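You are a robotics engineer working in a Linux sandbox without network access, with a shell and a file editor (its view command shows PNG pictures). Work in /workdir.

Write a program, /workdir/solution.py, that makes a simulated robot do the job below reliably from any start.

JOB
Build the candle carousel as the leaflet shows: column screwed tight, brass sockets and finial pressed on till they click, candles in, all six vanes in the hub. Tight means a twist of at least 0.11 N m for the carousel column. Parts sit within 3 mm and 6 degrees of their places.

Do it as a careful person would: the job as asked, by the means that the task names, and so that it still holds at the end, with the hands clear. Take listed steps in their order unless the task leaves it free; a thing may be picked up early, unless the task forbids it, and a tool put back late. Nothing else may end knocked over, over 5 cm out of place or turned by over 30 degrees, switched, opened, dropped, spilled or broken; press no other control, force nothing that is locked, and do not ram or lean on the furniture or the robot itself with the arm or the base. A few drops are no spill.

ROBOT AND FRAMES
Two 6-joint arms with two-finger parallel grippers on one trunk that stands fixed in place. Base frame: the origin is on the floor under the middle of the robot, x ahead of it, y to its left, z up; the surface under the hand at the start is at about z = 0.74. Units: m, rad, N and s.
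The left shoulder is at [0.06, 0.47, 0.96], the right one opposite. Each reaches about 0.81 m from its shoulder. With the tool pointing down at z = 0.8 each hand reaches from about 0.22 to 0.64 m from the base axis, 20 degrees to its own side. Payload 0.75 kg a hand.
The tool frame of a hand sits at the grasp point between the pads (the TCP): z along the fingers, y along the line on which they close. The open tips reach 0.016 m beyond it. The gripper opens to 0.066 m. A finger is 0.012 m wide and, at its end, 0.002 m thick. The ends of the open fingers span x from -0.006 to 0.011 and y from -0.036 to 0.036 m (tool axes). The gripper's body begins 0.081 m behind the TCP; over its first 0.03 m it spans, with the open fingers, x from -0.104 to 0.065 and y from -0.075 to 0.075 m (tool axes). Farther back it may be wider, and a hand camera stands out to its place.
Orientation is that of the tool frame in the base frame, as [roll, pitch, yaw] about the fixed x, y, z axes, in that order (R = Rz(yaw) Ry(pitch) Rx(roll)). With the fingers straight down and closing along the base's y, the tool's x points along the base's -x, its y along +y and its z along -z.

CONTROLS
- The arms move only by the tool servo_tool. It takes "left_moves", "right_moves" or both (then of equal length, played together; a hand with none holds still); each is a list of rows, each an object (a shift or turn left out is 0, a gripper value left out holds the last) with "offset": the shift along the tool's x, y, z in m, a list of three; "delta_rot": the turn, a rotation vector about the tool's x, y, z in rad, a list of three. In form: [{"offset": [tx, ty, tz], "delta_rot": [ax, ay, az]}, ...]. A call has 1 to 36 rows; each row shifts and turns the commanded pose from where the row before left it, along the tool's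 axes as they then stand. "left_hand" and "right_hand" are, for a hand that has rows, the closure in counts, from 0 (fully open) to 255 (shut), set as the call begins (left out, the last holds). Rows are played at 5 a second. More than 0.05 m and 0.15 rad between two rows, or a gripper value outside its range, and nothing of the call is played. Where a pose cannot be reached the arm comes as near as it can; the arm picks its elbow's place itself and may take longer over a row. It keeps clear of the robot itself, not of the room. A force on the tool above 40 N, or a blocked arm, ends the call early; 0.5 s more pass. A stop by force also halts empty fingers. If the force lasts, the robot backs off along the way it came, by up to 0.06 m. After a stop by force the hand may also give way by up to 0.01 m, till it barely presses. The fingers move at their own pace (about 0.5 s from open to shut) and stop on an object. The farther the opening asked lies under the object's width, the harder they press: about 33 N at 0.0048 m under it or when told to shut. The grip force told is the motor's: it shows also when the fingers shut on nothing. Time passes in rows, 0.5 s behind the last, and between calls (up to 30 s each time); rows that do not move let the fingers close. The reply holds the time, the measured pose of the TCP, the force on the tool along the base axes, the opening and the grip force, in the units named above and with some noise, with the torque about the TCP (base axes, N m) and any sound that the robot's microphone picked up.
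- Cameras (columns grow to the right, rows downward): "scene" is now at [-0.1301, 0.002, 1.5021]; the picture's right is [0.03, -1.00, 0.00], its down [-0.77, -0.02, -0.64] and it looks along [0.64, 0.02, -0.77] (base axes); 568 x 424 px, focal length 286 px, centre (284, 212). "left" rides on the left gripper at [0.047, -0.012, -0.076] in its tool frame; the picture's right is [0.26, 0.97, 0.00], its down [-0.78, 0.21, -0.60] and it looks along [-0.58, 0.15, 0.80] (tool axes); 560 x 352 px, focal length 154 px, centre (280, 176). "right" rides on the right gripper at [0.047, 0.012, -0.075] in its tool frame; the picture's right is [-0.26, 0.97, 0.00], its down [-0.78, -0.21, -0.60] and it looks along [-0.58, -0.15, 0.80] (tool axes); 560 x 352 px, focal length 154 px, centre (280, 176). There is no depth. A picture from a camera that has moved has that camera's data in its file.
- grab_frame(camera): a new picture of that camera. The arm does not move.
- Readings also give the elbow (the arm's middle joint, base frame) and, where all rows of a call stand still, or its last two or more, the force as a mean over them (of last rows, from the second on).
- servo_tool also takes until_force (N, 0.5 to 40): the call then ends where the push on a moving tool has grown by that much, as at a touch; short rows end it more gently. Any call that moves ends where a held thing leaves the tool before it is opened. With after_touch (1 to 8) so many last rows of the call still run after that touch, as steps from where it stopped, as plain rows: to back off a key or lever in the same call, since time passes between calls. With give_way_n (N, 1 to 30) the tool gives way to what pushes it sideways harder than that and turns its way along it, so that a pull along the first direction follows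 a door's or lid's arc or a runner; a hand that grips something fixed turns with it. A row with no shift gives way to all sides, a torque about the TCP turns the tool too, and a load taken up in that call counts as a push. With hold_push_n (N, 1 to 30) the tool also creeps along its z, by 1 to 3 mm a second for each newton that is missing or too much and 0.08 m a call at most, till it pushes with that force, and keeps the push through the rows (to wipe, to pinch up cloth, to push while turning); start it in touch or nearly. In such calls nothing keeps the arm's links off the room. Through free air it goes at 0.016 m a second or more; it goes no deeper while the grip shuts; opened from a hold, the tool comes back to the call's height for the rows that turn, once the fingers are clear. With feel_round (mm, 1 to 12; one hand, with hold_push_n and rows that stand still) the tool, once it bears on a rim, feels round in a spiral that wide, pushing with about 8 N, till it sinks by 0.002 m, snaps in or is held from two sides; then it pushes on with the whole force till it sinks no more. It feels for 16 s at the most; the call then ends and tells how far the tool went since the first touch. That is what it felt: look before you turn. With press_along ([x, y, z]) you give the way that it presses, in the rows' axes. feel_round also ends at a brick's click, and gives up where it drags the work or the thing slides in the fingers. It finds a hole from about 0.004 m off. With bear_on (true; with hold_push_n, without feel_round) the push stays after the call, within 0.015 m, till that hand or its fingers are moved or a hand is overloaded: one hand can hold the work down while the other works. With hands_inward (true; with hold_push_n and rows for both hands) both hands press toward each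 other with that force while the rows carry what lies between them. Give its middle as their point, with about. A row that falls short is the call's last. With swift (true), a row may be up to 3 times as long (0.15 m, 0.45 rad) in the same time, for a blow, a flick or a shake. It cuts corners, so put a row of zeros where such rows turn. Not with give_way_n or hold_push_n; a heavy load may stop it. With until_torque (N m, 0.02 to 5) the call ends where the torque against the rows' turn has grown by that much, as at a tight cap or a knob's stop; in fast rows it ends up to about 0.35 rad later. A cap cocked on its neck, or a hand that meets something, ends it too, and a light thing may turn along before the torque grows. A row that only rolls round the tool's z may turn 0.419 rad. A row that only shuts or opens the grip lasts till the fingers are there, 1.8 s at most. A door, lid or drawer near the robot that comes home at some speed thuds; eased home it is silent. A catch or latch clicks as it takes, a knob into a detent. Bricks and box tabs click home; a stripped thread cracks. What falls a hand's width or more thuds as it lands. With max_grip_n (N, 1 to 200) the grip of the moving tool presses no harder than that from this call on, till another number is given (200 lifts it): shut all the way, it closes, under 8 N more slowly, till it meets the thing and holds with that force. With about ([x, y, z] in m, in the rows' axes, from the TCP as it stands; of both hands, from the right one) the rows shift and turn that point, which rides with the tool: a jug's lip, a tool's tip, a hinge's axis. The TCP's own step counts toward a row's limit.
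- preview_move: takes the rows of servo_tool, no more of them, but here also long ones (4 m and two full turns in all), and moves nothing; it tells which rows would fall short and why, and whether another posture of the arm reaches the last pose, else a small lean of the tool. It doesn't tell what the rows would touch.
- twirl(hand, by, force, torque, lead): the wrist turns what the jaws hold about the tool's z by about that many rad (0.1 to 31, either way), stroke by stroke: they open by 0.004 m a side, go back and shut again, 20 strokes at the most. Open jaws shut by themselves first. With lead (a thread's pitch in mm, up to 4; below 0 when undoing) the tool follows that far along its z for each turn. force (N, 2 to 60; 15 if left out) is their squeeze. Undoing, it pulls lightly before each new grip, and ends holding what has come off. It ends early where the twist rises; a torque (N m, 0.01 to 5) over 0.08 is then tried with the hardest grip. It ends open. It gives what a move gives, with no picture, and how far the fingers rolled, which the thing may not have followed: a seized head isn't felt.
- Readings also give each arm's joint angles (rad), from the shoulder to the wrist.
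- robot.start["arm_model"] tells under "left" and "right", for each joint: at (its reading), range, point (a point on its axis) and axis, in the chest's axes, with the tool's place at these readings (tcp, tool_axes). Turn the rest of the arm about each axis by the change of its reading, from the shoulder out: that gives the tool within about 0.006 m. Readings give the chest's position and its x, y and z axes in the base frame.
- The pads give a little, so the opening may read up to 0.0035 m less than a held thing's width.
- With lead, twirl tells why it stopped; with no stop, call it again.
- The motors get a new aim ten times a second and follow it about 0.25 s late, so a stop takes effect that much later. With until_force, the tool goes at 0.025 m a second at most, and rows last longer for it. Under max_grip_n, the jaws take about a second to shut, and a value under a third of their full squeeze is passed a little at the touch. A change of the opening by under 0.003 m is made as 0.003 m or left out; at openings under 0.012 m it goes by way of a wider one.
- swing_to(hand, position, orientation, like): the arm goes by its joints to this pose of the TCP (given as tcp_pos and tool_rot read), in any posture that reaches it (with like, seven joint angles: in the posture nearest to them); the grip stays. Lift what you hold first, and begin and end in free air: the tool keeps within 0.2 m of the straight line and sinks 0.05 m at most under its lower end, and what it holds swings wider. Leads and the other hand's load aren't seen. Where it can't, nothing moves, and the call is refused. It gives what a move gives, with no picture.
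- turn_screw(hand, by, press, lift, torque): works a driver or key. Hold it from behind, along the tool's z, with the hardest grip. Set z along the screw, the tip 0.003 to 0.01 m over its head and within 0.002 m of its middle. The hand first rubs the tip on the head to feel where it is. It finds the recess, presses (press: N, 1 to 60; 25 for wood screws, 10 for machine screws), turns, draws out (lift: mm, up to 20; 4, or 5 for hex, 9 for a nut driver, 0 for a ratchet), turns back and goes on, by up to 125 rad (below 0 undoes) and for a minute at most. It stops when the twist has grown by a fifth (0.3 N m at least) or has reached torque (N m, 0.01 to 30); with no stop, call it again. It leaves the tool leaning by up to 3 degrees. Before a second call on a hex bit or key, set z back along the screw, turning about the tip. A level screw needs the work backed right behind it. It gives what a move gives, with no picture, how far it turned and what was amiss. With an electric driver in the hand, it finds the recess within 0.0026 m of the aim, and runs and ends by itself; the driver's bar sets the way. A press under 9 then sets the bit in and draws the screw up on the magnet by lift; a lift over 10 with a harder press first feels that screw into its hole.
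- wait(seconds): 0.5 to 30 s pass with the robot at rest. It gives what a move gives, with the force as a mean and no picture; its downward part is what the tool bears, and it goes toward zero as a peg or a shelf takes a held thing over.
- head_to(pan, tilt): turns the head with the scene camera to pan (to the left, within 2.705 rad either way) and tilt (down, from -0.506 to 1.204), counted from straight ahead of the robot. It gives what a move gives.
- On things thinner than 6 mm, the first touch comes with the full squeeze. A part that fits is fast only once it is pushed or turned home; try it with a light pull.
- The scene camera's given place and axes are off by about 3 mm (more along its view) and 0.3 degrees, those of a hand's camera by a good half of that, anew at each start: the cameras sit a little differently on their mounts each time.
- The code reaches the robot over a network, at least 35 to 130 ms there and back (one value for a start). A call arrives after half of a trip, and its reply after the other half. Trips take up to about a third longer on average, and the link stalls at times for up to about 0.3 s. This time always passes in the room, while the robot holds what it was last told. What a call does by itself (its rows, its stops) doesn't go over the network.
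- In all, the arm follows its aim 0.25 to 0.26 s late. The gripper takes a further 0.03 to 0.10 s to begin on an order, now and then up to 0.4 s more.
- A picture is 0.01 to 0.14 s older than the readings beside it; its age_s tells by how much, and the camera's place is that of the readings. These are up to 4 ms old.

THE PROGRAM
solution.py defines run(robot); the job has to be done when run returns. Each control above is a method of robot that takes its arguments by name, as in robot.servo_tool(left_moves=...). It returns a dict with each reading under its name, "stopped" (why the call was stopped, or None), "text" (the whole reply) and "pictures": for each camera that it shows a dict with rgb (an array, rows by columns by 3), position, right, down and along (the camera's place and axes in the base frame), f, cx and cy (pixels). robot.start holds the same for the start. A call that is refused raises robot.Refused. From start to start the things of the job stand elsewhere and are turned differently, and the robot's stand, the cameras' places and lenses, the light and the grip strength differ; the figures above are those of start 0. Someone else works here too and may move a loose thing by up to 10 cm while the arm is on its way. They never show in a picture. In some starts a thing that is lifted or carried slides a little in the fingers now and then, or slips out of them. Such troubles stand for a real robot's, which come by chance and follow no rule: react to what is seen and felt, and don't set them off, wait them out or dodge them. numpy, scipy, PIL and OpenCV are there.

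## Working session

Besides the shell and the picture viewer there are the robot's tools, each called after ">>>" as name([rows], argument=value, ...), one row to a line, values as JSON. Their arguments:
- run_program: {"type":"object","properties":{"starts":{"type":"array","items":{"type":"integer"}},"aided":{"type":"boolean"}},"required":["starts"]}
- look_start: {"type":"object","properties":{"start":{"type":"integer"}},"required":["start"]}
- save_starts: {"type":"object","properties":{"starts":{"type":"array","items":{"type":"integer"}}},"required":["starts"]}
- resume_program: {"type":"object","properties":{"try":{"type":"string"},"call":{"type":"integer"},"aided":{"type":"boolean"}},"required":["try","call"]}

Start 0 reads:
t: 0.0
left_tcp_pos: [0.3292, 0.1311, 1.0249]
left_tool_rot: [3.131, -0.007, 3.141]
left_ft_force: [0.4, 0.4, -0.5]
left_wrist_torque: [0.0, 0.02, -0.03]
left_gripper_width: 0.0659
left_grip_force: 0.1
left_joint angles: [0.899, 0.262, 0.0, 1.34, 0.0, 1.552, 0.897]
left_elbow: [0.1438, 0.3639, 1.234]
right_tcp_pos: [0.3392, -0.0999, 1.0324]
right_tool_rot: [-3.128, -0.011, 3.142]
right_ft_force: [0.2, -0.1, -0.1]
right_wrist_torque: [0.04, 0.01, 0.01]
right_gripper_width: 0.0659
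right_grip_force: 0.1
right_joint angles: [0.925, 0.384, 0.0, 1.133, 0.0, 1.642, 0.923]
right_elbow: [0.1609, -0.336, 1.216]
chest position: [0.0002, -0.0001, 0.9602]
chest axes: [[1.0, 0.0, 0.0], [0.0, 1.0, 0.0], [0.0, 0.0, 1.0]]
head pan, tilt: [0.024, 0.873]
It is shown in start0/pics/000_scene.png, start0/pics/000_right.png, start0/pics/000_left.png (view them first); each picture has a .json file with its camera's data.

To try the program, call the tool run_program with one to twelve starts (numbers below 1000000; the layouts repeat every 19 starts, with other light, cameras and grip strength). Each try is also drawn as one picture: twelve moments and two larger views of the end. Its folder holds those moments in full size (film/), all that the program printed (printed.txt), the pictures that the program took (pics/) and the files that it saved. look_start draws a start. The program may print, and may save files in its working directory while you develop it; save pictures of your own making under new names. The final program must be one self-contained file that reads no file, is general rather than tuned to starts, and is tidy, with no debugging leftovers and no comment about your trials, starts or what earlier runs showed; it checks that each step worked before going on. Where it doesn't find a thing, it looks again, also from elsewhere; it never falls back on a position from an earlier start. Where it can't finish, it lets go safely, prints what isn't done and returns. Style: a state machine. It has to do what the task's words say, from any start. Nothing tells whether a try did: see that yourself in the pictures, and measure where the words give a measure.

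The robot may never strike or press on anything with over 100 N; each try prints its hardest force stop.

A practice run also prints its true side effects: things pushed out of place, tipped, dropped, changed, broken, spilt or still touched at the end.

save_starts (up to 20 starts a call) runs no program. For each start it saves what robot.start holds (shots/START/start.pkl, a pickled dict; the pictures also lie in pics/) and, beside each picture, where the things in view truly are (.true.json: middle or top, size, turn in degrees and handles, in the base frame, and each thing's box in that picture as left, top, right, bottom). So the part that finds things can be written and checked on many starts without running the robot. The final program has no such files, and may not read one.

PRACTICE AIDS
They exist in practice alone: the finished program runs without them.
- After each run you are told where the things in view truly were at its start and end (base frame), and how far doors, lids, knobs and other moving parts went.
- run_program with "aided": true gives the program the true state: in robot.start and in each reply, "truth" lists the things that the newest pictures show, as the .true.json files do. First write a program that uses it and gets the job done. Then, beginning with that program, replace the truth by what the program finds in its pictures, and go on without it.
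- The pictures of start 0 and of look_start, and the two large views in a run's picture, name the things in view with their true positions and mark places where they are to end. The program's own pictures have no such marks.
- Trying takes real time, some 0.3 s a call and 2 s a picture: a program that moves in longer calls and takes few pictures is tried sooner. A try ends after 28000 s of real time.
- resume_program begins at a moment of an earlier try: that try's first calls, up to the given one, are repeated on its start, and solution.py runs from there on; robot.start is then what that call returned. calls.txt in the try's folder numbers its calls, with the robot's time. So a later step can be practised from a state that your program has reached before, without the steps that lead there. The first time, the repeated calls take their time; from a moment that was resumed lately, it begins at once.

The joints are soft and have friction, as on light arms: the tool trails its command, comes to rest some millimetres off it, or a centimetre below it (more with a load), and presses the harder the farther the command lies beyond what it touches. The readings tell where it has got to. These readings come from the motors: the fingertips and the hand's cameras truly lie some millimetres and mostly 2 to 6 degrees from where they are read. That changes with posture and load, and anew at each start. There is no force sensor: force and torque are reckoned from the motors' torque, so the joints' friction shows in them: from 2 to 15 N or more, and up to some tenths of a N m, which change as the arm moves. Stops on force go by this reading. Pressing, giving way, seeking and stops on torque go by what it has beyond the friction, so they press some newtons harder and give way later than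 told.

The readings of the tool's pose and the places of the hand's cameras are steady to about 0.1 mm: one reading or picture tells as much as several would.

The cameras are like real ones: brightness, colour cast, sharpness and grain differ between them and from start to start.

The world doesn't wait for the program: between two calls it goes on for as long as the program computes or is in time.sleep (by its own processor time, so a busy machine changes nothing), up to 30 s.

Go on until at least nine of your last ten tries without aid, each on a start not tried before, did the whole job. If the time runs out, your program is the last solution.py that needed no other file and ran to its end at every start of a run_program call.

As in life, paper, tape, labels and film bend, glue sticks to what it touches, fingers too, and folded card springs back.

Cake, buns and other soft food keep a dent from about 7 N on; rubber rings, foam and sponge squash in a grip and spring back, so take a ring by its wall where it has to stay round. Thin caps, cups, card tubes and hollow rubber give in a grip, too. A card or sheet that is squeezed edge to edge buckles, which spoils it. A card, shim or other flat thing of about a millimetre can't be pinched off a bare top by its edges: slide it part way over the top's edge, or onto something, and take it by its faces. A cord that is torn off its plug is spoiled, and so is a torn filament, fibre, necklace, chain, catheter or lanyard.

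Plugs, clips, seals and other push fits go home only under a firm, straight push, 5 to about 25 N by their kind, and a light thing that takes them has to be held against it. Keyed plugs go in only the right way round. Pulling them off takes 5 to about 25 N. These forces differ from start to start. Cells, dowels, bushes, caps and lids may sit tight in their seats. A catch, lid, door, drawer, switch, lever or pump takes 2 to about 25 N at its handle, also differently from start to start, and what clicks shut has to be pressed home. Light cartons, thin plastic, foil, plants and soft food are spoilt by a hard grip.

```bash
cd /workdir && ls -laR . | head -50 && cat start0/pics/*.json; nproc; free -g; python3 -c "import numpy, scipy, cv2, PIL; print(numpy.__version__, scipy.__version__, cv2.__version__, PIL.__version__)"; python3 --version
```

```text
.:
total 16
drwxr-xr-x  4 agent agent 4096 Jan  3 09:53 .
drwxr-xr-x 22 root  root  4096 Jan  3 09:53 ..
drwxr-xr-x  2 agent agent 4096 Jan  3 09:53 pics
drwxr-xr-x  3 agent agent 4096 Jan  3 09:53 start0

./pics:
total 8
drwxr-xr-x 2 agent agent 4096 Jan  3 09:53 .
drwxr-xr-x 4 agent agent 4096 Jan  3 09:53 ..

./start0:
total 12
drwxr-xr-x 3 agent agent 4096 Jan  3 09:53 .
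drwxr-xr-x 4 agent agent 4096 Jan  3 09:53 ..
drwxr-xr-x 2 agent agent 4096 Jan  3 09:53 pics

./start0/pics:
total 964
drwxr-xr-x 2 agent agent   4096 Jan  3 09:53 .
drwxr-xr-x 3 agent agent   4096 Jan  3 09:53 ..
-rw-r--r-- 1 agent agent    197 Jan  1  1970 000_left.json
-rw-r--r-- 1 agent agent 305542 Jan  1  1970 000_left.png
-rw-r--r-- 1 agent agent    198 Jan  1  1970 000_right.json
-rw-r--r-- 1 agent agent 305974 Jan  1  1970 000_right.png
-rw-r--r-- 1 agent agent    198 Jan  1  1970 000_scene.json
-rw-r--r-- 1 agent agent 350683 Jan  1  1970 000_scene.png
{"position": [0.2837, 0.1187, 1.1012], "right": [-0.2548, 0.9669, 0.0111], "down": [0.7803, 0.1989, 0.5929], "along": [0.571, 0.1597, -0.8052], "f": 153.8, "cx": 280.0, "cy": 176.0, "age_s": 0.035}{"position": [0.2929, -0.0858, 1.1077], "right": [0.2554, 0.9667, -0.016], "down": [0.7816, -0.1966, 0.592], "along": [0.5691, -0.1637, -0.8058], "f": 153.8, "cx": 280.0, "cy": 176.0, "age_s": 0.04}{"position": [-0.1301, 0.002, 1.5021], "right": [0.0251, -0.9997, 0.0], "down": [-0.7658, -0.0192, -0.6428], "along": [0.6426, 0.0161, -0.7661], "f": 286.1, "cx": 284.0, "cy": 212.0, "age_s": 0.033}2
               total        used        free      shared  buff/cache   available
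Mem:               3           0           3           0           0           3
Swap:              0           0           0
2.3.5 1.16.1 4.12.0 12.3.0
Python 3.13.15
```

View /workdir/start0/pics/000_scene.png

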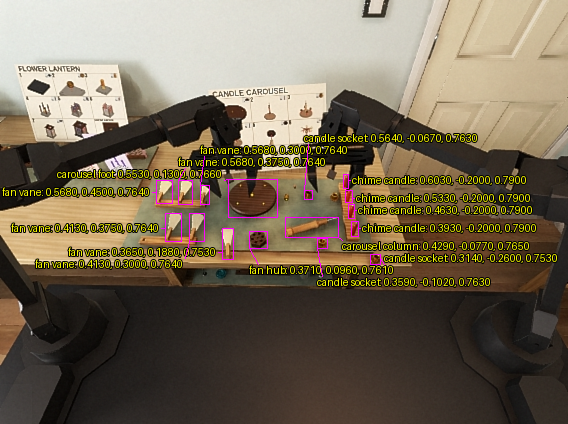

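View /workdir/start0/pics/000_right.png

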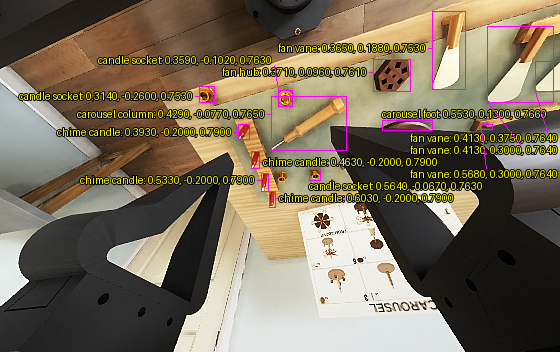

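View /workdir/start0/pics/000_left.png

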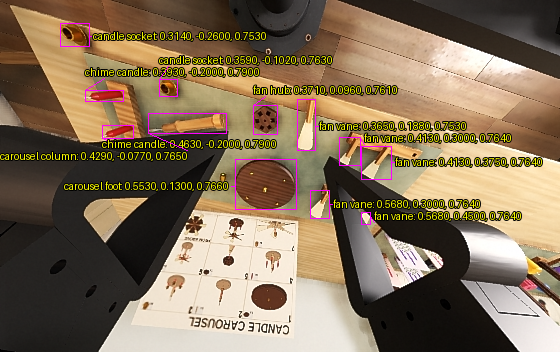

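>>> save_starts(starts=[0,1,2,3,4,5,6,7,8,9,10,11,12,13,14,15,16,17,18])

```text
shots/0: start.pkl, pics/000_scene.true.json, pics/000_right.true.json, pics/000_left.true.json
shots/1: start.pkl, pics/000_scene.true.json, pics/000_right.true.json, pics/000_left.true.json
shots/2: start.pkl, pics/000_scene.true.json, pics/000_right.true.json, pics/000_left.true.json
shots/3: start.pkl, pics/000_scene.true.json, pics/000_right.true.json, pics/000_left.true.json
shots/4: start.pkl, pics/000_scene.true.json, pics/000_right.true.json, pics/000_left.true.json
shots/5: start.pkl, pics/000_scene.true.json, pics/000_right.true.json, pics/000_left.true.json
shots/6: start.pkl, pics/000_scene.true.json, pics/000_right.true.json, pics/000_left.true.json
shots/7: start.pkl, pics/000_scene.true.json, pics/000_right.true.json, pics/000_left.true.json
shots/8: start.pkl, pics/000_scene.true.json, pics/000_right.true.json, pics/000_left.true.json
shots/9: start.pkl, pics/000_scene.true.json, pics/000_right.true.json, pics/000_left.true.json
shots/10: start.pkl, pics/000_scene.true.json, pics/000_right.true.json, pics/000_left.true.json
shots/11: start.pkl, pics/000_scene.true.json, pics/000_right.true.json, pics/000_left.true.json
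shots/12: start.pkl, pics/000_scene.true.json, pics/000_right.true.json, pics/000_left.true.json
shots/13: start.pkl, pics/000_scene.true.json, pics/000_right.true.json, pics/000_left.true.json
shots/14: start.pkl, pics/000_scene.true.json, pics/000_right.true.json, pics/000_left.true.json
shots/15: start.pkl, pics/000_scene.true.json, pics/000_right.true.json, pics/000_left.true.json
shots/16: start.pkl, pics/000_scene.true.json, pics/000_right.true.json, pics/000_left.true.json
shots/17: start.pkl, pics/000_scene.true.json, pics/000_right.true.json, pics/000_left.true.json
shots/18: start.pkl, pics/000_scene.true.json, pics/000_right.true.json, pics/000_left.true.json
```

>>> look_start(start=1)

```text
t: 0.0
left_tcp_pos: [0.3528, 0.0283, 0.9642]
left_tool_rot: [3.13, -0.009, 3.141]
left_ft_force: [-0.9, -0.1, 0.2]
left_wrist_torque: [-0.01, -0.03, 0.03]
left_gripper_width: 0.066
left_grip_force: 0.1
left_joint angles: [0.984, 0.672, 0.0, 0.876, 0.002, 1.609, 0.984]
left_elbow: [0.1891, 0.2752, 1.158]
right_tcp_pos: [0.3295, -0.257, 1.0819]
right_tool_rot: [-3.135, -0.01, -3.14]
right_ft_force: [1.0, 0.0, 0.6]
right_wrist_torque: [0.0, 0.01, -0.02]
right_gripper_width: 0.066
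right_grip_force: 0.0
right_joint angles: [0.668, -0.042, 0.0, 1.55, 0.002, 1.648, 0.665]
right_elbow: [0.097, -0.4409, 1.262]
chest position: [0.0, 0.0, 0.9601]
chest axes: [[1.0, 0.0004, 0.0], [-0.0004, 1.0, 0.0], [0.0, 0.0, 1.0]]
head pan, tilt: [0.066, 0.791]
pictures: runs/002_start1/pics/000_scene.png, runs/002_start1/pics/000_right.png, runs/002_start1/pics/000_left.png
```

```bash
cd /workdir && ls -R shots/0 runs; cat shots/0/pics/000_scene.true.json; echo; python3 -c "
import pickle
s=pickle.load(open('shots/0/start.pkl','rb'))
for k,v in s.items():
    if k=='pictures':
        for c,p in v.items(): print(c,{a:(b if a!='rgb' else b.shape) for a,b in p.items()})
    else: print(k,':',v)
"
```

```text
runs:
002_start1

runs/002_start1:
pics

runs/002_start1/pics:
000_left.json
000_left.png
000_right.json
000_right.png
000_scene.json
000_scene.png

shots/0:
pics
start.pkl

shots/0/pics:
000_left.json
000_left.png
000_left.true.json
000_right.json
000_right.png
000_right.true.json
000_scene.json
000_scene.png
000_scene.true.json
{"time_s": 0.0, "things": [{"name": "carousel foot", "centre": [0.553, 0.13, 0.766], "size": [0.17, 0.17, 0.03], "yaw": -90.0, "tilt": 0, "foot_top_z": [0.751, 0.781], "box": [228, 179, 277, 217]}, {"name": "chime candle", "centre": [0.393, -0.2, 0.79], "size": [0.013, 0.013, 0.079], "yaw": -90.0, "tilt": 0, "foot_top_z": [0.751, 0.83], "box": [351, 221, 358, 236]}, {"name": "chime candle", "centre": [0.463, -0.2, 0.79], "size": [0.013, 0.013, 0.079], "yaw": -90.0, "tilt": 0, "foot_top_z": [0.751, 0.83], "box": [348, 204, 354, 218]}, {"name": "chime candle", "centre": [0.533, -0.2, 0.79], "size": [0.013, 0.013, 0.079], "yaw": -90.0, "tilt": 0, "foot_top_z": [0.751, 0.83], "box": [345, 190, 352, 202]}, {"name": "chime candle", "centre": [0.603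, -0.2, 0.79], "size": [0.013, 0.013, 0.079], "yaw": -90.0, "tilt": 0, "foot_top_z": [0.751, 0.83], "box": [343, 174, 348, 188]}, {"name": "fan hub", "centre": [0.371, 0.096, 0.761], "size": [0.048, 0.055, 0.02], "yaw": -13.0, "tilt": 0, "foot_top_z": [0.751, 0.771], "box": [249, 231, 267, 248]}, {"name": "fan vane", "centre": [0.365, 0.188, 0.753], "size": [0.108, 0.034, 0.03], "yaw": 10.0, "tilt": 17, "foot_top_z": [0.731, 0.775], "box": [222, 228, 233, 259]}, {"name": "fan vane", "centre": [0.413, 0.375, 0.764], "size": [0.108, 0.034, 0.03], "yaw": 0.0, "tilt": 3, "foot_top_z": [0.746, 0.782], "box": [165, 213, 181, 241]}, {"name": "fan vane", "centre": [0.413, 0.3, 0.764], "size": [0.108, 0.034, 0.03], "yaw": 0.0, "tilt": 3, "foot_top_z": [0.746, 0.782], "box": [189, 213, 204, 241]}, {"name": "fan vane", "centre": [0.568, 0.45, 0.764], "size": [0.108, 0.034, 0.03], "yaw": 0.0, "tilt": 3, "foot_top_z": [0.746, 0.782], "box": [156, 180, 172, 203]}, {"name": "fan vane", "centre": [0.568, 0.375, 0.764], "size": [0.108, 0.034, 0.03], "yaw": 0.0, "tilt": 3, "foot_top_z": [0.746, 0.782], "box": [178, 180, 192, 204]}, {"name": "fan vane", "centre": [0.568, 0.3, 0.764], "size": [0.108, 0.034, 0.03], "yaw": 0.0, "tilt": 3, "foot_top_z": [0.746, 0.782], "box": [200, 185, 209, 204]}, {"name": "carousel column", "centre": [0.429, -0.077, 0.765], "size": [0.03, 0.03, 0.181], "yaw": -164.0, "tilt": 91, "foot_top_z": [0.746, 0.784], "box": [285, 217, 338, 237]}, {"name": "candle socket", "centre": [0.359, -0.102, 0.763], "size": [0.03, 0.03, 0.025], "yaw": -11.0, "tilt": 0, "foot_top_z": [0.751, 0.776], "box": [317, 238, 327, 248]}, {"name": "candle socket", "centre": [0.314, -0.26, 0.753], "size": [0.03, 0.03, 0.025], "yaw": -86.0, "tilt": 0, "foot_top_z": [0.74, 0.765], "box": [370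, 254, 380, 264]}, {"name": "candle socket", "centre": [0.564, -0.067, 0.763], "size": [0.03, 0.03, 0.025], "yaw": 2.0, "tilt": 0, "foot_top_z": [0.751, 0.776], "box": [304, 190, 312, 199]}]}
stopped : None
text : t: 0.0
left_tcp_pos: [0.3292, 0.1311, 1.0249]
left_tool_rot: [3.131, -0.007, 3.141]
left_ft_force: [0.4, 0.4, -0.5]
left_wrist_torque: [0.0, 0.02, -0.03]
left_gripper_width: 0.0659
left_grip_force: 0.1
left_joint angles: [0.899, 0.262, 0.0, 1.34, 0.0, 1.552, 0.897]
left_elbow: [0.1438, 0.3639, 1.234]
right_tcp_pos: [0.3392, -0.0999, 1.0324]
right_tool_rot: [-3.128, -0.011, 3.142]
right_ft_force: [0.2, -0.1, -0.1]
right_wrist_torque: [0.04, 0.01, 0.01]
right_gripper_width: 0.0659
right_grip_force: 0.1
right_joint angles: [0.925, 0.384, 0.0, 1.133, 0.0, 1.642, 0.923]
right_elbow: [0.1609, -0.336, 1.216]
chest position: [0.0002, -0.0001, 0.9602]
chest axes: [[1.0, 0.0, 0.0], [0.0, 1.0, 0.0], [0.0, 0.0, 1.0]]
head pan, tilt: [0.024, 0.873]
t : 0.0
left_tcp_pos : [0.3292, 0.1311, 1.0249]
left_tool_rot : [3.131, -0.007, 3.141]
left_ft_force : [0.4, 0.4, -0.5]
left_wrist_torque : [0.0, 0.02, -0.03]
left_gripper_width : 0.0659
left_grip_force : 0.1
left_joint angles : [0.899, 0.262, 0.0, 1.34, 0.0, 1.552, 0.897]
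left_elbow : [0.1438, 0.3639, 1.234]
right_tcp_pos : [0.3392, -0.0999, 1.0324]
right_tool_rot : [-3.128, -0.011, 3.142]
right_ft_force : [0.2, -0.1, -0.1]
right_wrist_torque : [0.04, 0.01, 0.01]
right_gripper_width : 0.0659
right_grip_force : 0.1
right_joint angles : [0.925, 0.384, 0.0, 1.133, 0.0, 1.642, 0.923]
right_elbow : [0.1609, -0.336, 1.216]
chest position : [0.0002, -0.0001, 0.9602]
chest axes : [[1.0, 0.0, 0.0], [0.0, 1.0, 0.0], [0.0, 0.0, 1.0]]
head pan, tilt : [0.024, 0.873]
scene {'position': array([-0.1301,  0.002 ,  1.5021]), 'right': array([ 0.0251, -0.9997,  0.    ]), 'down': array([-0.7658, -0.0192, -0.6428]), 'along': array([ 0.6426,  0.0161, -0.7661]), 'f': 286.1, 'cx': 284.0, 'cy': 212.0, 'age_s': 0.033, 'rgb': (424, 568, 3)}
right {'position': array([ 0.2929, -0.0858,  1.1077]), 'right': array([ 0.2554,  0.9667, -0.016 ]), 'down': array([ 0.7816, -0.1966,  0.592 ]), 'along': array([ 0.5691, -0.1637, -0.8058]), 'f': 153.8, 'cx': 280.0, 'cy': 176.0, 'age_s': 0.04, 'rgb': (352, 560, 3)}
left {'position': array([0.2837, 0.1187, 1.1012]), 'right': array([-0.2548,  0.9669,  0.0111]), 'down': array([0.7803, 0.1989, 0.5929]), 'along': array([ 0.571 ,  0.1597, -0.8052]), 'f': 153.8, 'cx': 280.0, 'cy': 176.0, 'age_s': 0.035, 'rgb': (352, 560, 3)}
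arm_model : {'left': {'at': [0.89937, 0.2625, 0.0, 1.34024, 0.00035, 1.55177, 0.8978], 'range': [[-3.05433, 3.05433], [-1.81514, 1.22173], [0.0, 0.0], [0.03491, 3.10669], [-3.05433, 3.05433], [-1.8326, 2.19911], [-3.05433, 3.05433]], 'point': [[0.06, 0.47, -0.0481], [0.06, 0.47, 0.0], [0.06, 0.47, 0.0], [0.1442, 0.364, 0.2743], [0.2686, 0.2075, 0.2679], [0.3307, 0.1293, 0.2647], [0.3299, 0.1303, 0.1599]], 'axis': [[0.0, 0.0, -1.0], [0.7829, 0.6221, 0.0], [0.0, 0.0, 0.0], [0.7829, 0.6221, 0.0], [-0.6218, 0.7825, 0.032], [0.7829, 0.6221, -0.0003], [0.0083, -0.0099, 0.9999]], 'slides': [False, False, False, False, False, False, False], 'tcp': [0.3292, 0.1312, 0.0649], 'tool_axes': [[-1.0, 0.0007, 0.0075], [0.0008, 1.0, 0.0099], [-0.0075, 0.0099, -0.9999]]}, 'right': {'at': [0.92415, 0.38397, 0.0, 1.13289, 0.00017, 1.64183, 0.92258], 'range': [[-3.05433, 3.05433], [-1.81514, 1.22173], [0.0, 0.0], [0.03491, 3.10669], [-3.05433, 3.05433], [-1.8326, 2.19911], [-3.05433, 3.05433]], 'point': [[0.06, -0.47, -0.048], [0.06, -0.47, 0.0], [0.06, -0.47, 0.0], [0.161, -0.3362, 0.2559], [0.2813, -0.1768, 0.2666], [0.3414, -0.0971, 0.272], [0.3403, -0.0986, 0.1673]], 'axis': [[0.0, 0.0, 1.0], [-0.7982, 0.6024, 0.0], [0.0, 0.0, 0.0], [-0.7982, 0.6024, 0.0], [0.6016, 0.797, 0.0539], [-0.7982, 0.6024, 0.0002], [-0.0104, -0.0135, -0.9999]], 'slides': [False, False, False, False, False, False, False], 'tcp': [0.3394, -0.0998, 0.0723], 'tool_axes': [[-1.0, -0.0008, 0.0097], [-0.0009, 0.9999, -0.0135], [-0.0096, -0.0135, -0.9999]]}}
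```

View /workdir/runs/002_start1/pics/000_scene.png

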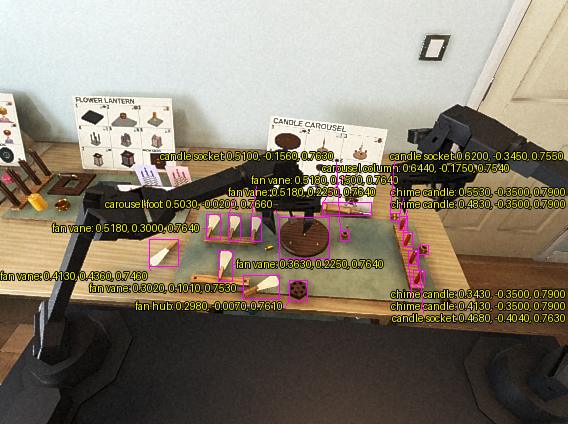

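```bash
cd /workdir && mkdir -p v && cat > up.py <<'E'
import sys, cv2
# up.py in out scale [x0 y0 x1 y1]
im=cv2.imread(sys.argv[1]); s=float(sys.argv[3])
if len(sys.argv)>4:
    x0,y0,x1,y1=map(int,sys.argv[4:8]); im=im[y0:y1,x0:x1]
cv2.imwrite(sys.argv[2],cv2.resize(im,None,fx=s,fy=s,interpolation=cv2.INTER_CUBIC))
E
python3 up.py shots/0/pics/000_scene.png v/a.png 5 130 70 420 300; python3 up.py shots/0/pics/000_left.png v/b.png 3; python3 up.py shots/1/pics/000_scene.png v/c.png 4.5 130 100 450 330
```

```text
(no output)
```

View /workdir/v/a.png

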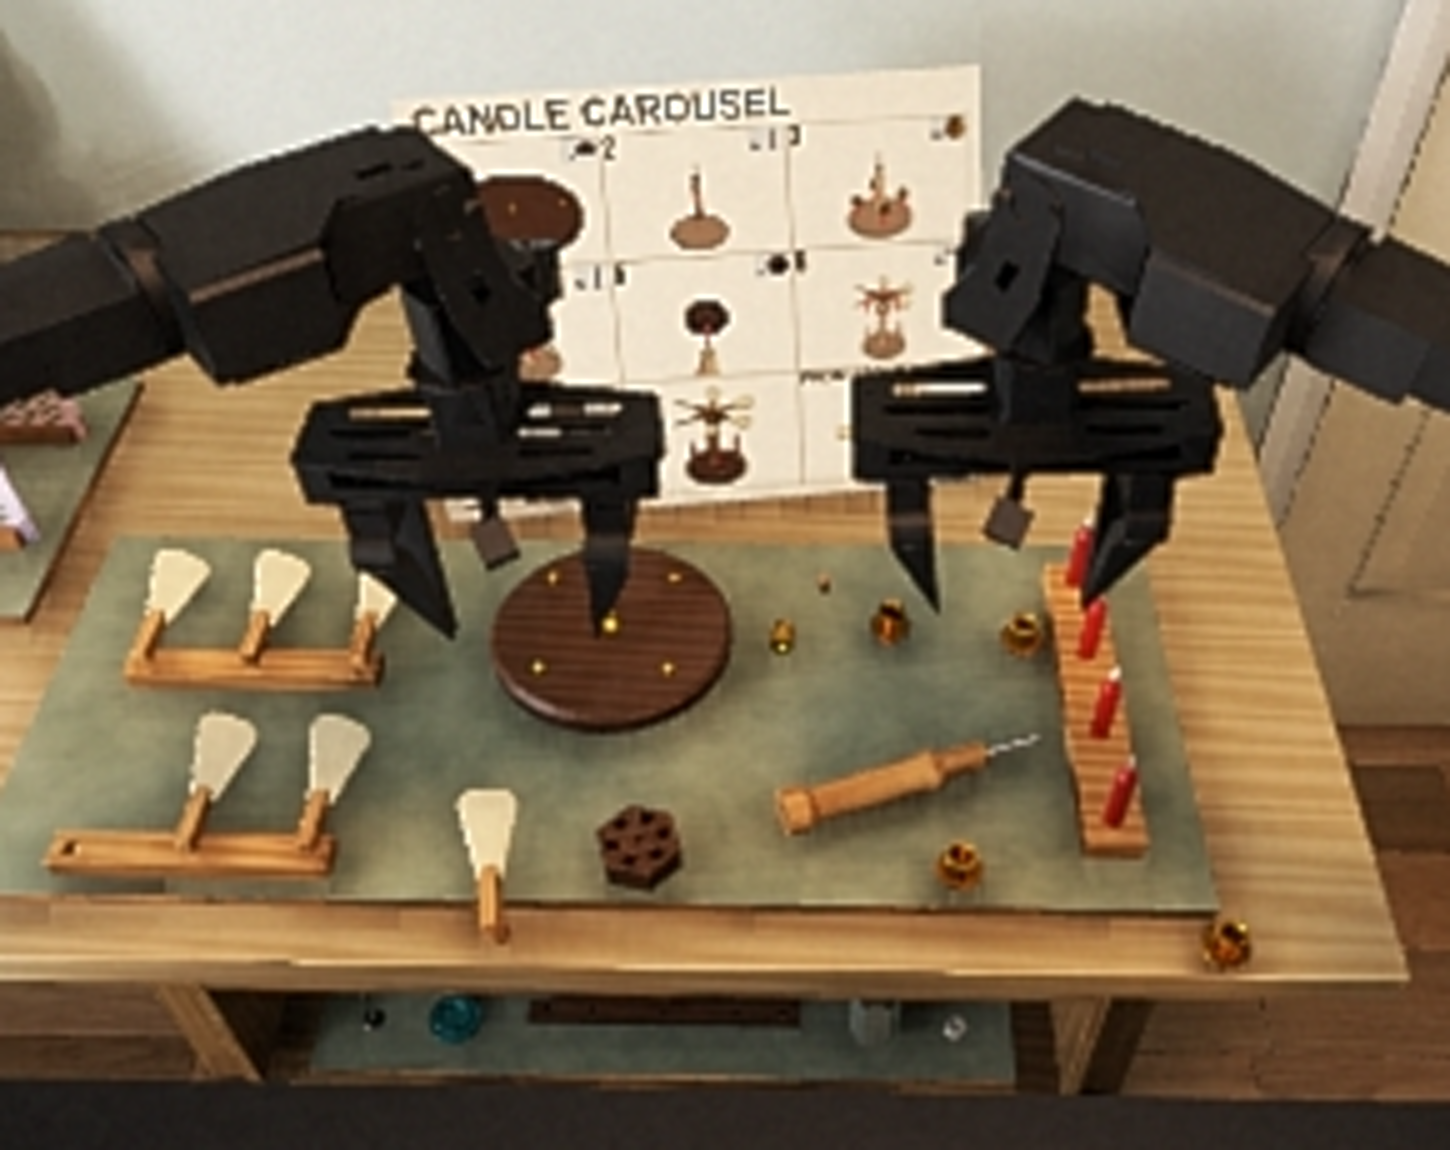

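View /workdir/v/b.png

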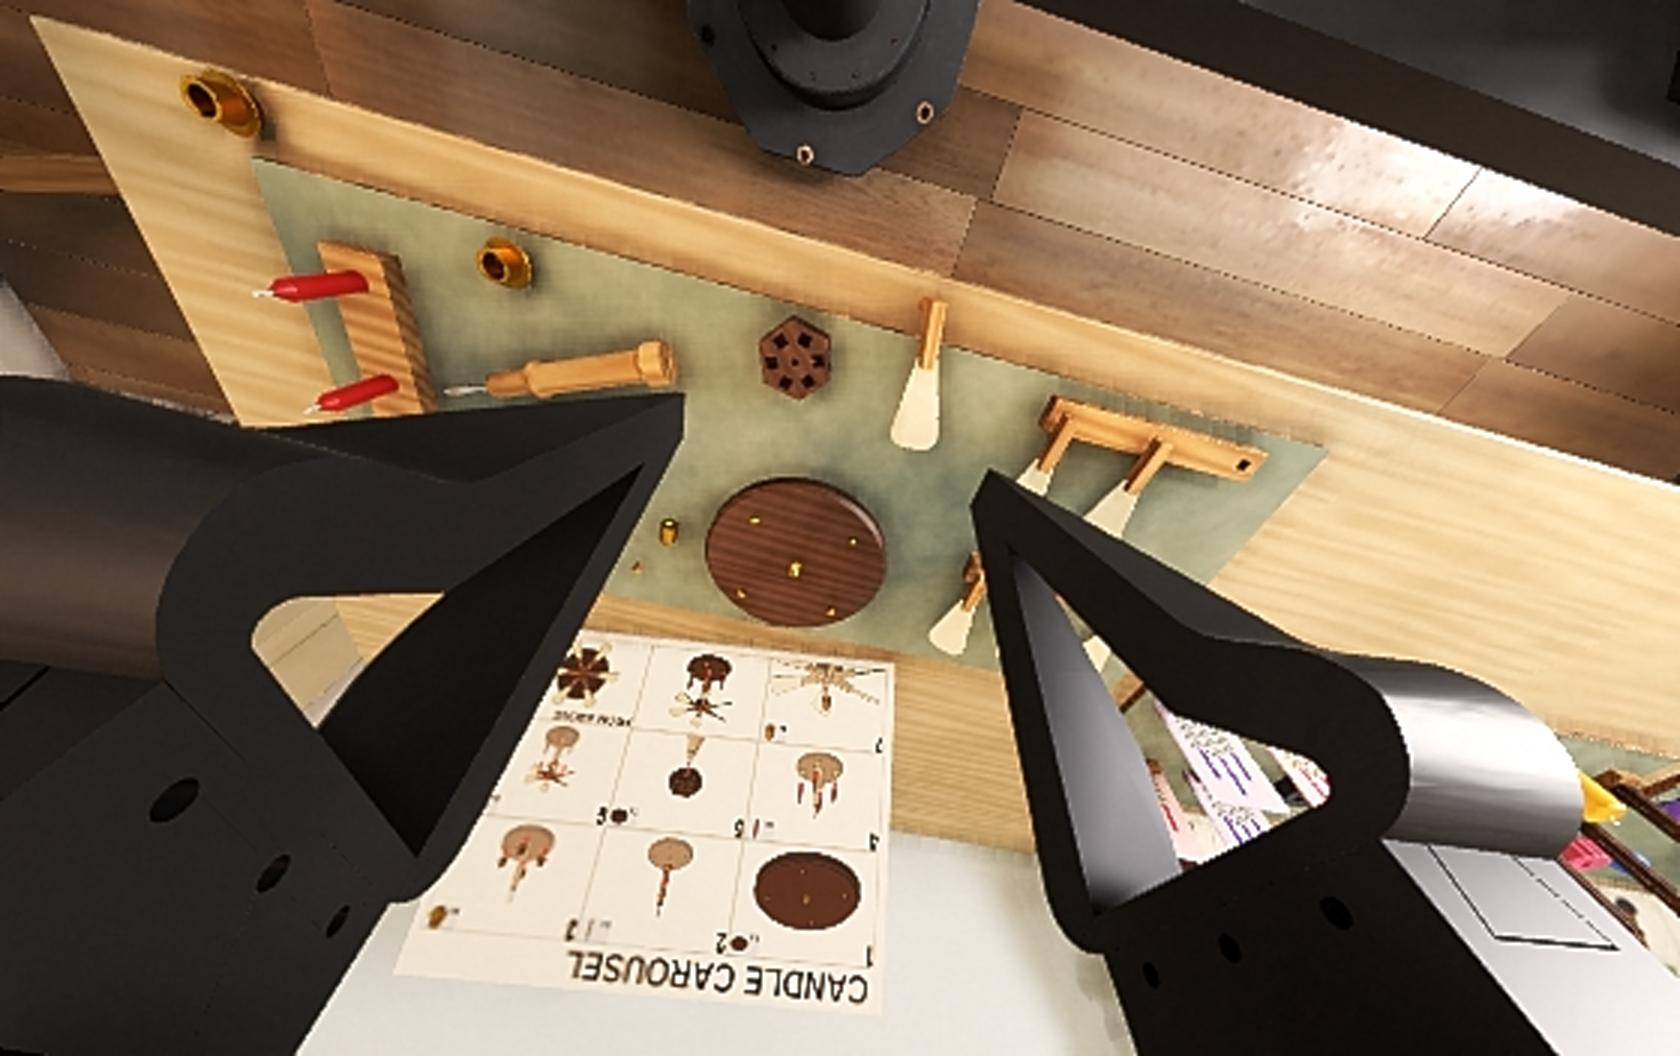

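View /workdir/v/c.png

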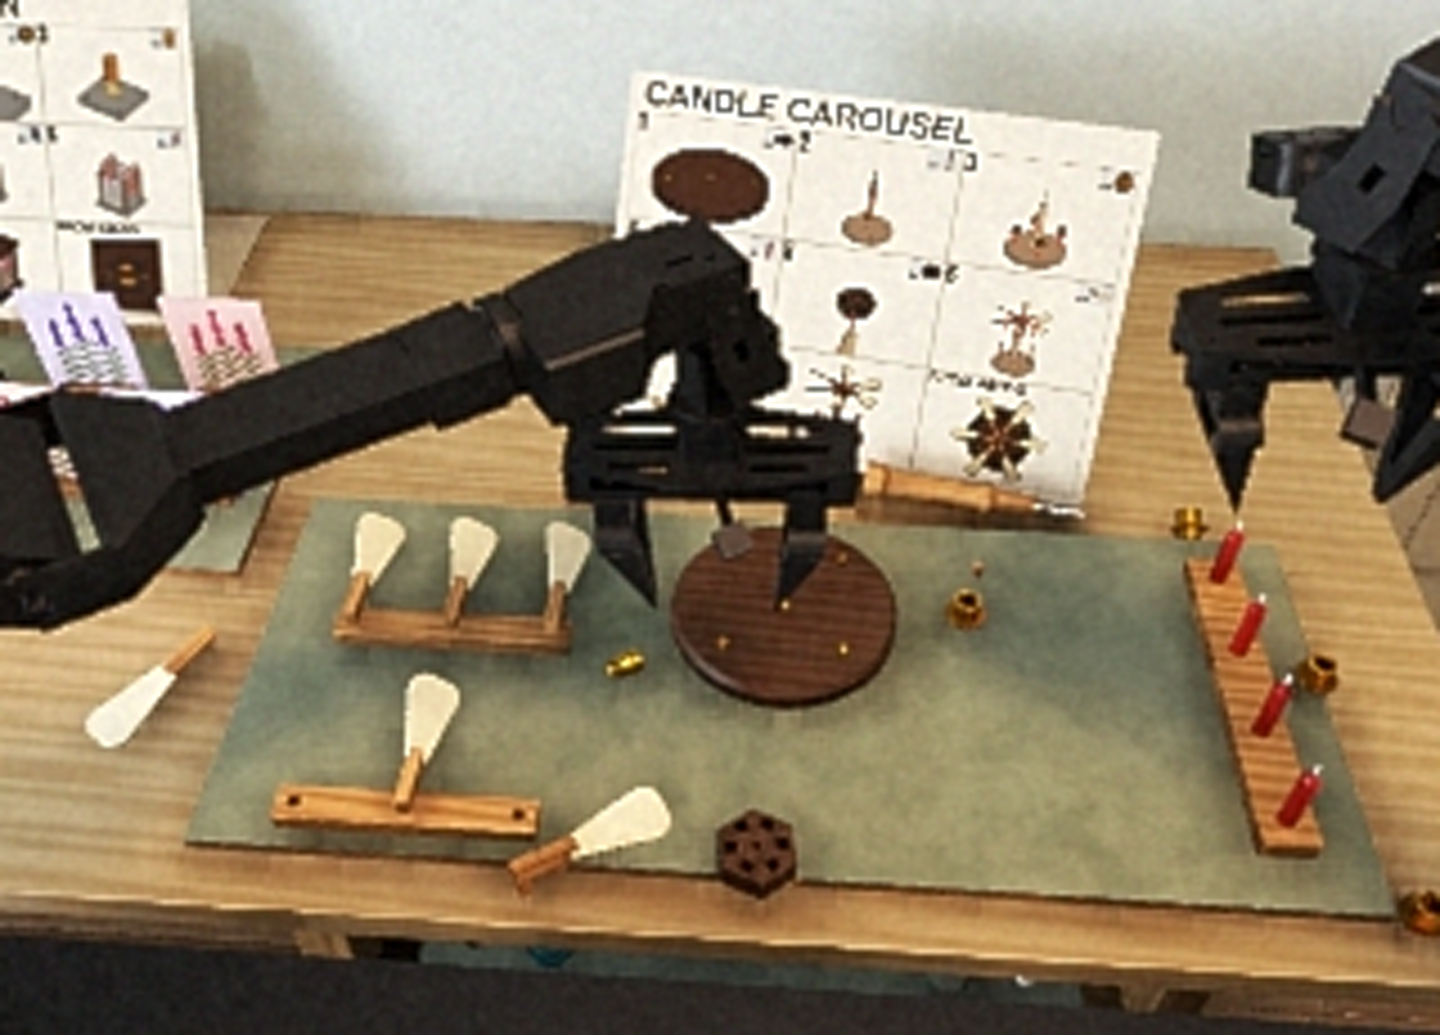

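```bash
cd /workdir && cat > mont.py <<'E'
import cv2, numpy as np, sys
for k in range(5):
    ims=[]
    for s in range(4*k,min(4*k+4,19)):
        im=cv2.imread(f'shots/{s}/pics/000_scene.png')[80:330,90:490]
        im=cv2.resize(im,None,fx=2.4,fy=2.4,interpolation=cv2.INTER_CUBIC)
        cv2.putText(im,str(s),(10,40),0,1.3,(0,0,255),3); ims.append(im)
    while len(ims)<4: ims.append(ims[0]*0)
    cv2.imwrite(f'v/m{k}.png',np.vstack([np.hstack(ims[:2]),np.hstack(ims[2:])]))
E
python3 mont.py; python3 - <<'E'
import json
for s in range(19):
    seen={}
    for c in ['scene','left','right']:
        for t in json.load(open(f'/workdir/shots/{s}/pics/000_{c}.true.json'))['things']:
            seen[(t['name'],tuple(t['centre']))]=t
    print('---',s)
    for k in sorted(seen):
        t=seen[k]
        if t['name']=='chime candle' and t['tilt']==0 and abs(t['centre'][2]-0.79)<0.002: continue
        if t['name']=='fan vane' and t['tilt']==3: continue
        print('  ',t['name'],t['centre'],t['yaw'],t['tilt'], t['size'] if t['name'] not in ('fan vane','candle socket','fan hub','carousel foot','carousel column') else '')
E
```

```text
--- 0
   candle socket [0.314, -0.26, 0.753] -86.0 0 
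   candle socket [0.359, -0.102, 0.763] -11.0 0 
   candle socket [0.564, -0.067, 0.763] 2.0 0 
   carousel column [0.429, -0.077, 0.765] -164.0 91 
   carousel foot [0.553, 0.13, 0.766] -90.0 0 
   fan hub [0.371, 0.096, 0.761] -13.0 0 
   fan vane [0.365, 0.188, 0.753] 10.0 17 
--- 1
   candle socket [0.468, -0.404, 0.763] 4.0 0 
   candle socket [0.51, -0.156, 0.763] -153.0 0 
   candle socket [0.62, -0.345, 0.755] -114.0 63 
   carousel column [0.644, -0.175, 0.754] 8.0 91 
   carousel foot [0.503, -0.02, 0.766] -90.0 0 
   fan hub [0.298, -0.007, 0.761] -81.0 0 
   fan vane [0.302, 0.101, 0.753] -57.0 17 
   fan vane [0.413, 0.436, 0.746] 148.0 34 
--- 2
   candle socket [0.293, -0.129, 0.763] 177.0 0 
   candle socket [0.328, -0.184, 0.763] -109.0 0 
   candle socket [0.656, -0.231, 0.753] -114.0 0 
   carousel column [0.592, -0.082, 0.764] 150.0 91 
   carousel foot [0.503, 0.044, 0.766] -90.0 0 
   fan hub [0.327, -0.056, 0.761] -5.0 0 
   fan vane [0.303, 0.138, 0.753] -37.0 17 
   fan vane [0.337, 0.418, 0.753] -154.0 17 
   fan vane [0.441, 0.498, 0.746] -10.0 34 
--- 3
   candle socket [0.323, -0.214, 0.755] -133.0 68 
   candle socket [0.394, -0.19, 0.763] -93.0 0 
   candle socket [0.543, -0.353, 0.763] -78.0 0 
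   carousel column [0.592, -0.177, 0.764] 3.0 91 
   carousel foot [0.548, 0.017, 0.766] -89.0 0 
   fan hub [0.41, -0.368, 0.761] 177.0 0 
   fan vane [0.335, 0.435, 0.748] -126.0 13 
   fan vane [0.546, 0.379, 0.753] -64.0 17 
--- 4
   candle socket [0.407, 0.26, 0.763] 91.0 0 
   candle socket [0.524, 0.046, 0.763] -150.0 0 
   candle socket [0.657, -0.19, 0.763] 141.0 0 
   carousel column [0.375, 0.078, 0.761] 87.0 94 
   carousel foot [0.603, 0.18, 0.766] -90.0 0 
   fan hub [0.487, -0.209, 0.761] 9.0 0 
   fan vane [0.368, 0.377, 0.749] -81.0 8 
   fan vane [0.443, 0.571, 0.751] -159.0 29 
   fan vane [0.645, 0.532, 0.753] -116.0 17 
--- 5
   candle socket [0.307, 0.059, 0.753] -150.0 109 
   candle socket [0.559, -0.132, 0.763] -15.0 0 
   candle socket [0.657, -0.377, 0.753] 171.0 0 
   carousel column [0.34, -0.17, 0.762] 84.0 93 
   carousel foot [0.553, 0.03, 0.766] -90.0 0 
   fan hub [0.517, -0.219, 0.761] 114.0 0 
   fan vane [0.358, 0.176, 0.756] 15.0 6 
   fan vane [0.412, 0.46, 0.746] 141.0 34 
   fan vane [0.565, 0.427, 0.75] -177.0 7 
--- 6
   candle socket [0.335, -0.241, 0.763] -124.0 0 
   candle socket [0.444, -0.325, 0.763] 83.0 0 
   candle socket [0.504, -0.213, 0.763] -119.0 0 
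   carousel column [0.346, -0.043, 0.764] 117.0 88 
   carousel foot [0.503, -0.09, 0.766] -90.0 0 
   fan hub [0.587, -0.244, 0.761] 42.0 0 
   fan vane [0.42, 0.387, 0.746] 9.0 31 
--- 7
   candle socket [0.425, -0.398, 0.753] 110.0 0 
   candle socket [0.445, -0.118, 0.763] -89.0 0 
   candle socket [0.669, -0.209, 0.754] -70.0 9 
   carousel column [0.386, 0.017, 0.764] -176.0 91 
   carousel foot [0.553, 0.03, 0.766] -90.0 0 
   fan hub [0.329, -0.373, 0.757] 147.0 16 
   fan vane [0.342, 0.387, 0.751] 30.0 33 
   fan vane [0.363, 0.126, 0.753] -37.0 17 
   fan vane [0.478, 0.481, 0.746] 14.0 31 
   fan vane [0.731, 0.291, 0.746] 140.0 31 
--- 8
   candle socket [0.4, -0.297, 0.753] 122.0 0 
   candle socket [0.512, -0.017, 0.763] -48.0 0 
   candle socket [0.605, -0.148, 0.763] 99.0 0 
   carousel column [0.549, -0.348, 0.754] -81.0 91 
   carousel foot [0.559, 0.143, 0.766] -90.0 0 
   fan hub [0.401, -0.003, 0.761] -65.0 0 
   fan vane [0.31, 0.251, 0.746] -97.0 31 
   fan vane [0.349, 0.491, 0.751] 43.0 31 
--- 9
   candle socket [0.276, -0.24, 0.754] 92.0 61 
   candle socket [0.324, -0.178, 0.763] 37.0 0 
   candle socket [0.481, -0.495, 0.753] 152.0 0 
   carousel column [0.642, -0.408, 0.754] -36.0 91 
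   carousel foot [0.503, -0.07, 0.766] -90.0 0 
   fan hub [0.28, -0.343, 0.759] -72.0 21 
   fan vane [0.404, 0.379, 0.746] 143.0 31 
--- 10
   candle socket [0.32, -0.293, 0.763] 81.0 0 
   candle socket [0.332, 0.039, 0.763] 14.0 0 
   candle socket [0.561, -0.338, 0.753] 4.0 109 
   carousel column [0.4, -0.33, 0.755] 166.0 98 
   carousel foot [0.493, 0.079, 0.766] -88.0 0 
   fan hub [0.34, 0.135, 0.761] -12.0 0 
   fan vane [0.582, 0.393, 0.751] 152.0 30 
--- 11
   candle socket [0.3, -0.307, 0.763] 66.0 0 
   candle socket [0.36, -0.179, 0.763] -110.0 0 
   candle socket [0.63, -0.397, 0.753] -84.0 0 
   carousel column [0.359, 0.083, 0.764] -159.0 91 
   carousel foot [0.496, -0.012, 0.766] -89.0 0 
   fan hub [0.344, -0.085, 0.761] -56.0 0 
   fan vane [0.272, 0.038, 0.75] -88.0 6 
   fan vane [0.345, 0.388, 0.751] -153.0 30 
--- 12
   candle socket [0.308, -0.178, 0.753] 88.0 109 
   candle socket [0.373, -0.125, 0.763] 177.0 0 
   candle socket [0.463, -0.15, 0.763] 47.0 0 
   carousel column [0.646, -0.098, 0.764] 142.0 91 
   carousel foot [0.553, 0.03, 0.766] -90.0 0 
   fan hub [0.477, -0.386, 0.75] -151.0 0 
   fan vane [0.32, 0.337, 0.747] 87.0 37 
   fan vane [0.323, 0.194, 0.751] 67.0 85 
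   fan vane [0.342, 0.057, 0.753] -67.0 17 
--- 13
   candle socket [0.377, 0.196, 0.763] -16.0 0 
   candle socket [0.534, -0.292, 0.753] 105.0 0 
   candle socket [0.651, -0.24, 0.763] 70.0 0 
   carousel column [0.359, 0.046, 0.764] -178.0 91 
   carousel foot [0.558, 0.138, 0.766] -90.0 0 
   fan hub [0.375, -0.275, 0.755] 28.0 14 
   fan vane [0.368, 0.556, 0.751] 0.0 85 
   fan vane [0.62, 0.507, 0.753] 174.0 17 
--- 14
   candle socket [0.276, -0.048, 0.755] 92.0 63 
   candle socket [0.349, -0.286, 0.763] -80.0 0 
   candle socket [0.567, -0.346, 0.753] -21.0 0 
   carousel column [0.484, -0.136, 0.764] 51.0 91 
   carousel foot [0.503, 0.08, 0.766] -90.0 0 
   fan hub [0.653, -0.253, 0.75] -118.0 0 
   fan vane [0.308, 0.203, 0.753] -38.0 17 
   fan vane [0.397, 0.447, 0.753] -140.0 17 
--- 15
   candle socket [0.445, -0.011, 0.763] 20.0 0 
   candle socket [0.507, 0.026, 0.763] -51.0 0 
   candle socket [0.602, 0.018, 0.763] 125.0 0 
   carousel column [0.376, -0.228, 0.753] -93.0 91 
   carousel foot [0.503, 0.18, 0.766] -90.0 0 
   fan hub [0.296, -0.171, 0.761] 1.0 0 
   fan vane [0.313, 0.268, 0.753] -23.0 17 
   fan vane [0.394, 0.637, 0.746] -77.0 31 
--- 16
   candle socket [0.346, 0.013, 0.763] 137.0 0 
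   candle socket [0.363, -0.137, 0.763] -63.0 0 
   candle socket [0.599, -0.259, 0.763] -44.0 0 
   carousel column [0.581, -0.216, 0.764] -92.0 91 
   carousel foot [0.498, 0.042, 0.766] -89.0 0 
   fan hub [0.587, -0.335, 0.761] -88.0 0 
   fan vane [0.33, 0.431, 0.751] -80.0 29 
   fan vane [0.532, 0.4, 0.753] -57.0 17 
--- 17
   candle socket [0.272, 0.042, 0.753] -131.0 0 
   candle socket [0.275, -0.386, 0.754] -55.0 60 
   candle socket [0.64, -0.325, 0.753] -108.0 110 
   carousel column [0.376, 0.079, 0.764] -39.0 91 
   carousel foot [0.503, -0.02, 0.766] -90.0 0 
   fan hub [0.307, -0.16, 0.761] 74.0 0 
   fan vane [0.274, 0.168, 0.749] -94.0 12 
   fan vane [0.346, 0.362, 0.757] -62.0 71 
--- 18
   candle socket [0.521, -0.302, 0.763] -47.0 0 
   candle socket [0.594, -0.278, 0.763] -49.0 0 
   candle socket [0.62, -0.181, 0.754] 142.0 9 
   carousel column [0.521, 0.216, 0.767] 40.0 89 
   carousel foot [0.503, 0.08, 0.766] -90.0 0 
   fan hub [0.525, -0.143, 0.761] -17.0 0 
   fan vane [0.287, 0.235, 0.751] -64.0 29 
   fan vane [0.383, 0.484, 0.751] -6.0 85 
   fan vane [0.619, 0.235, 0.751] -109.0 85 
```

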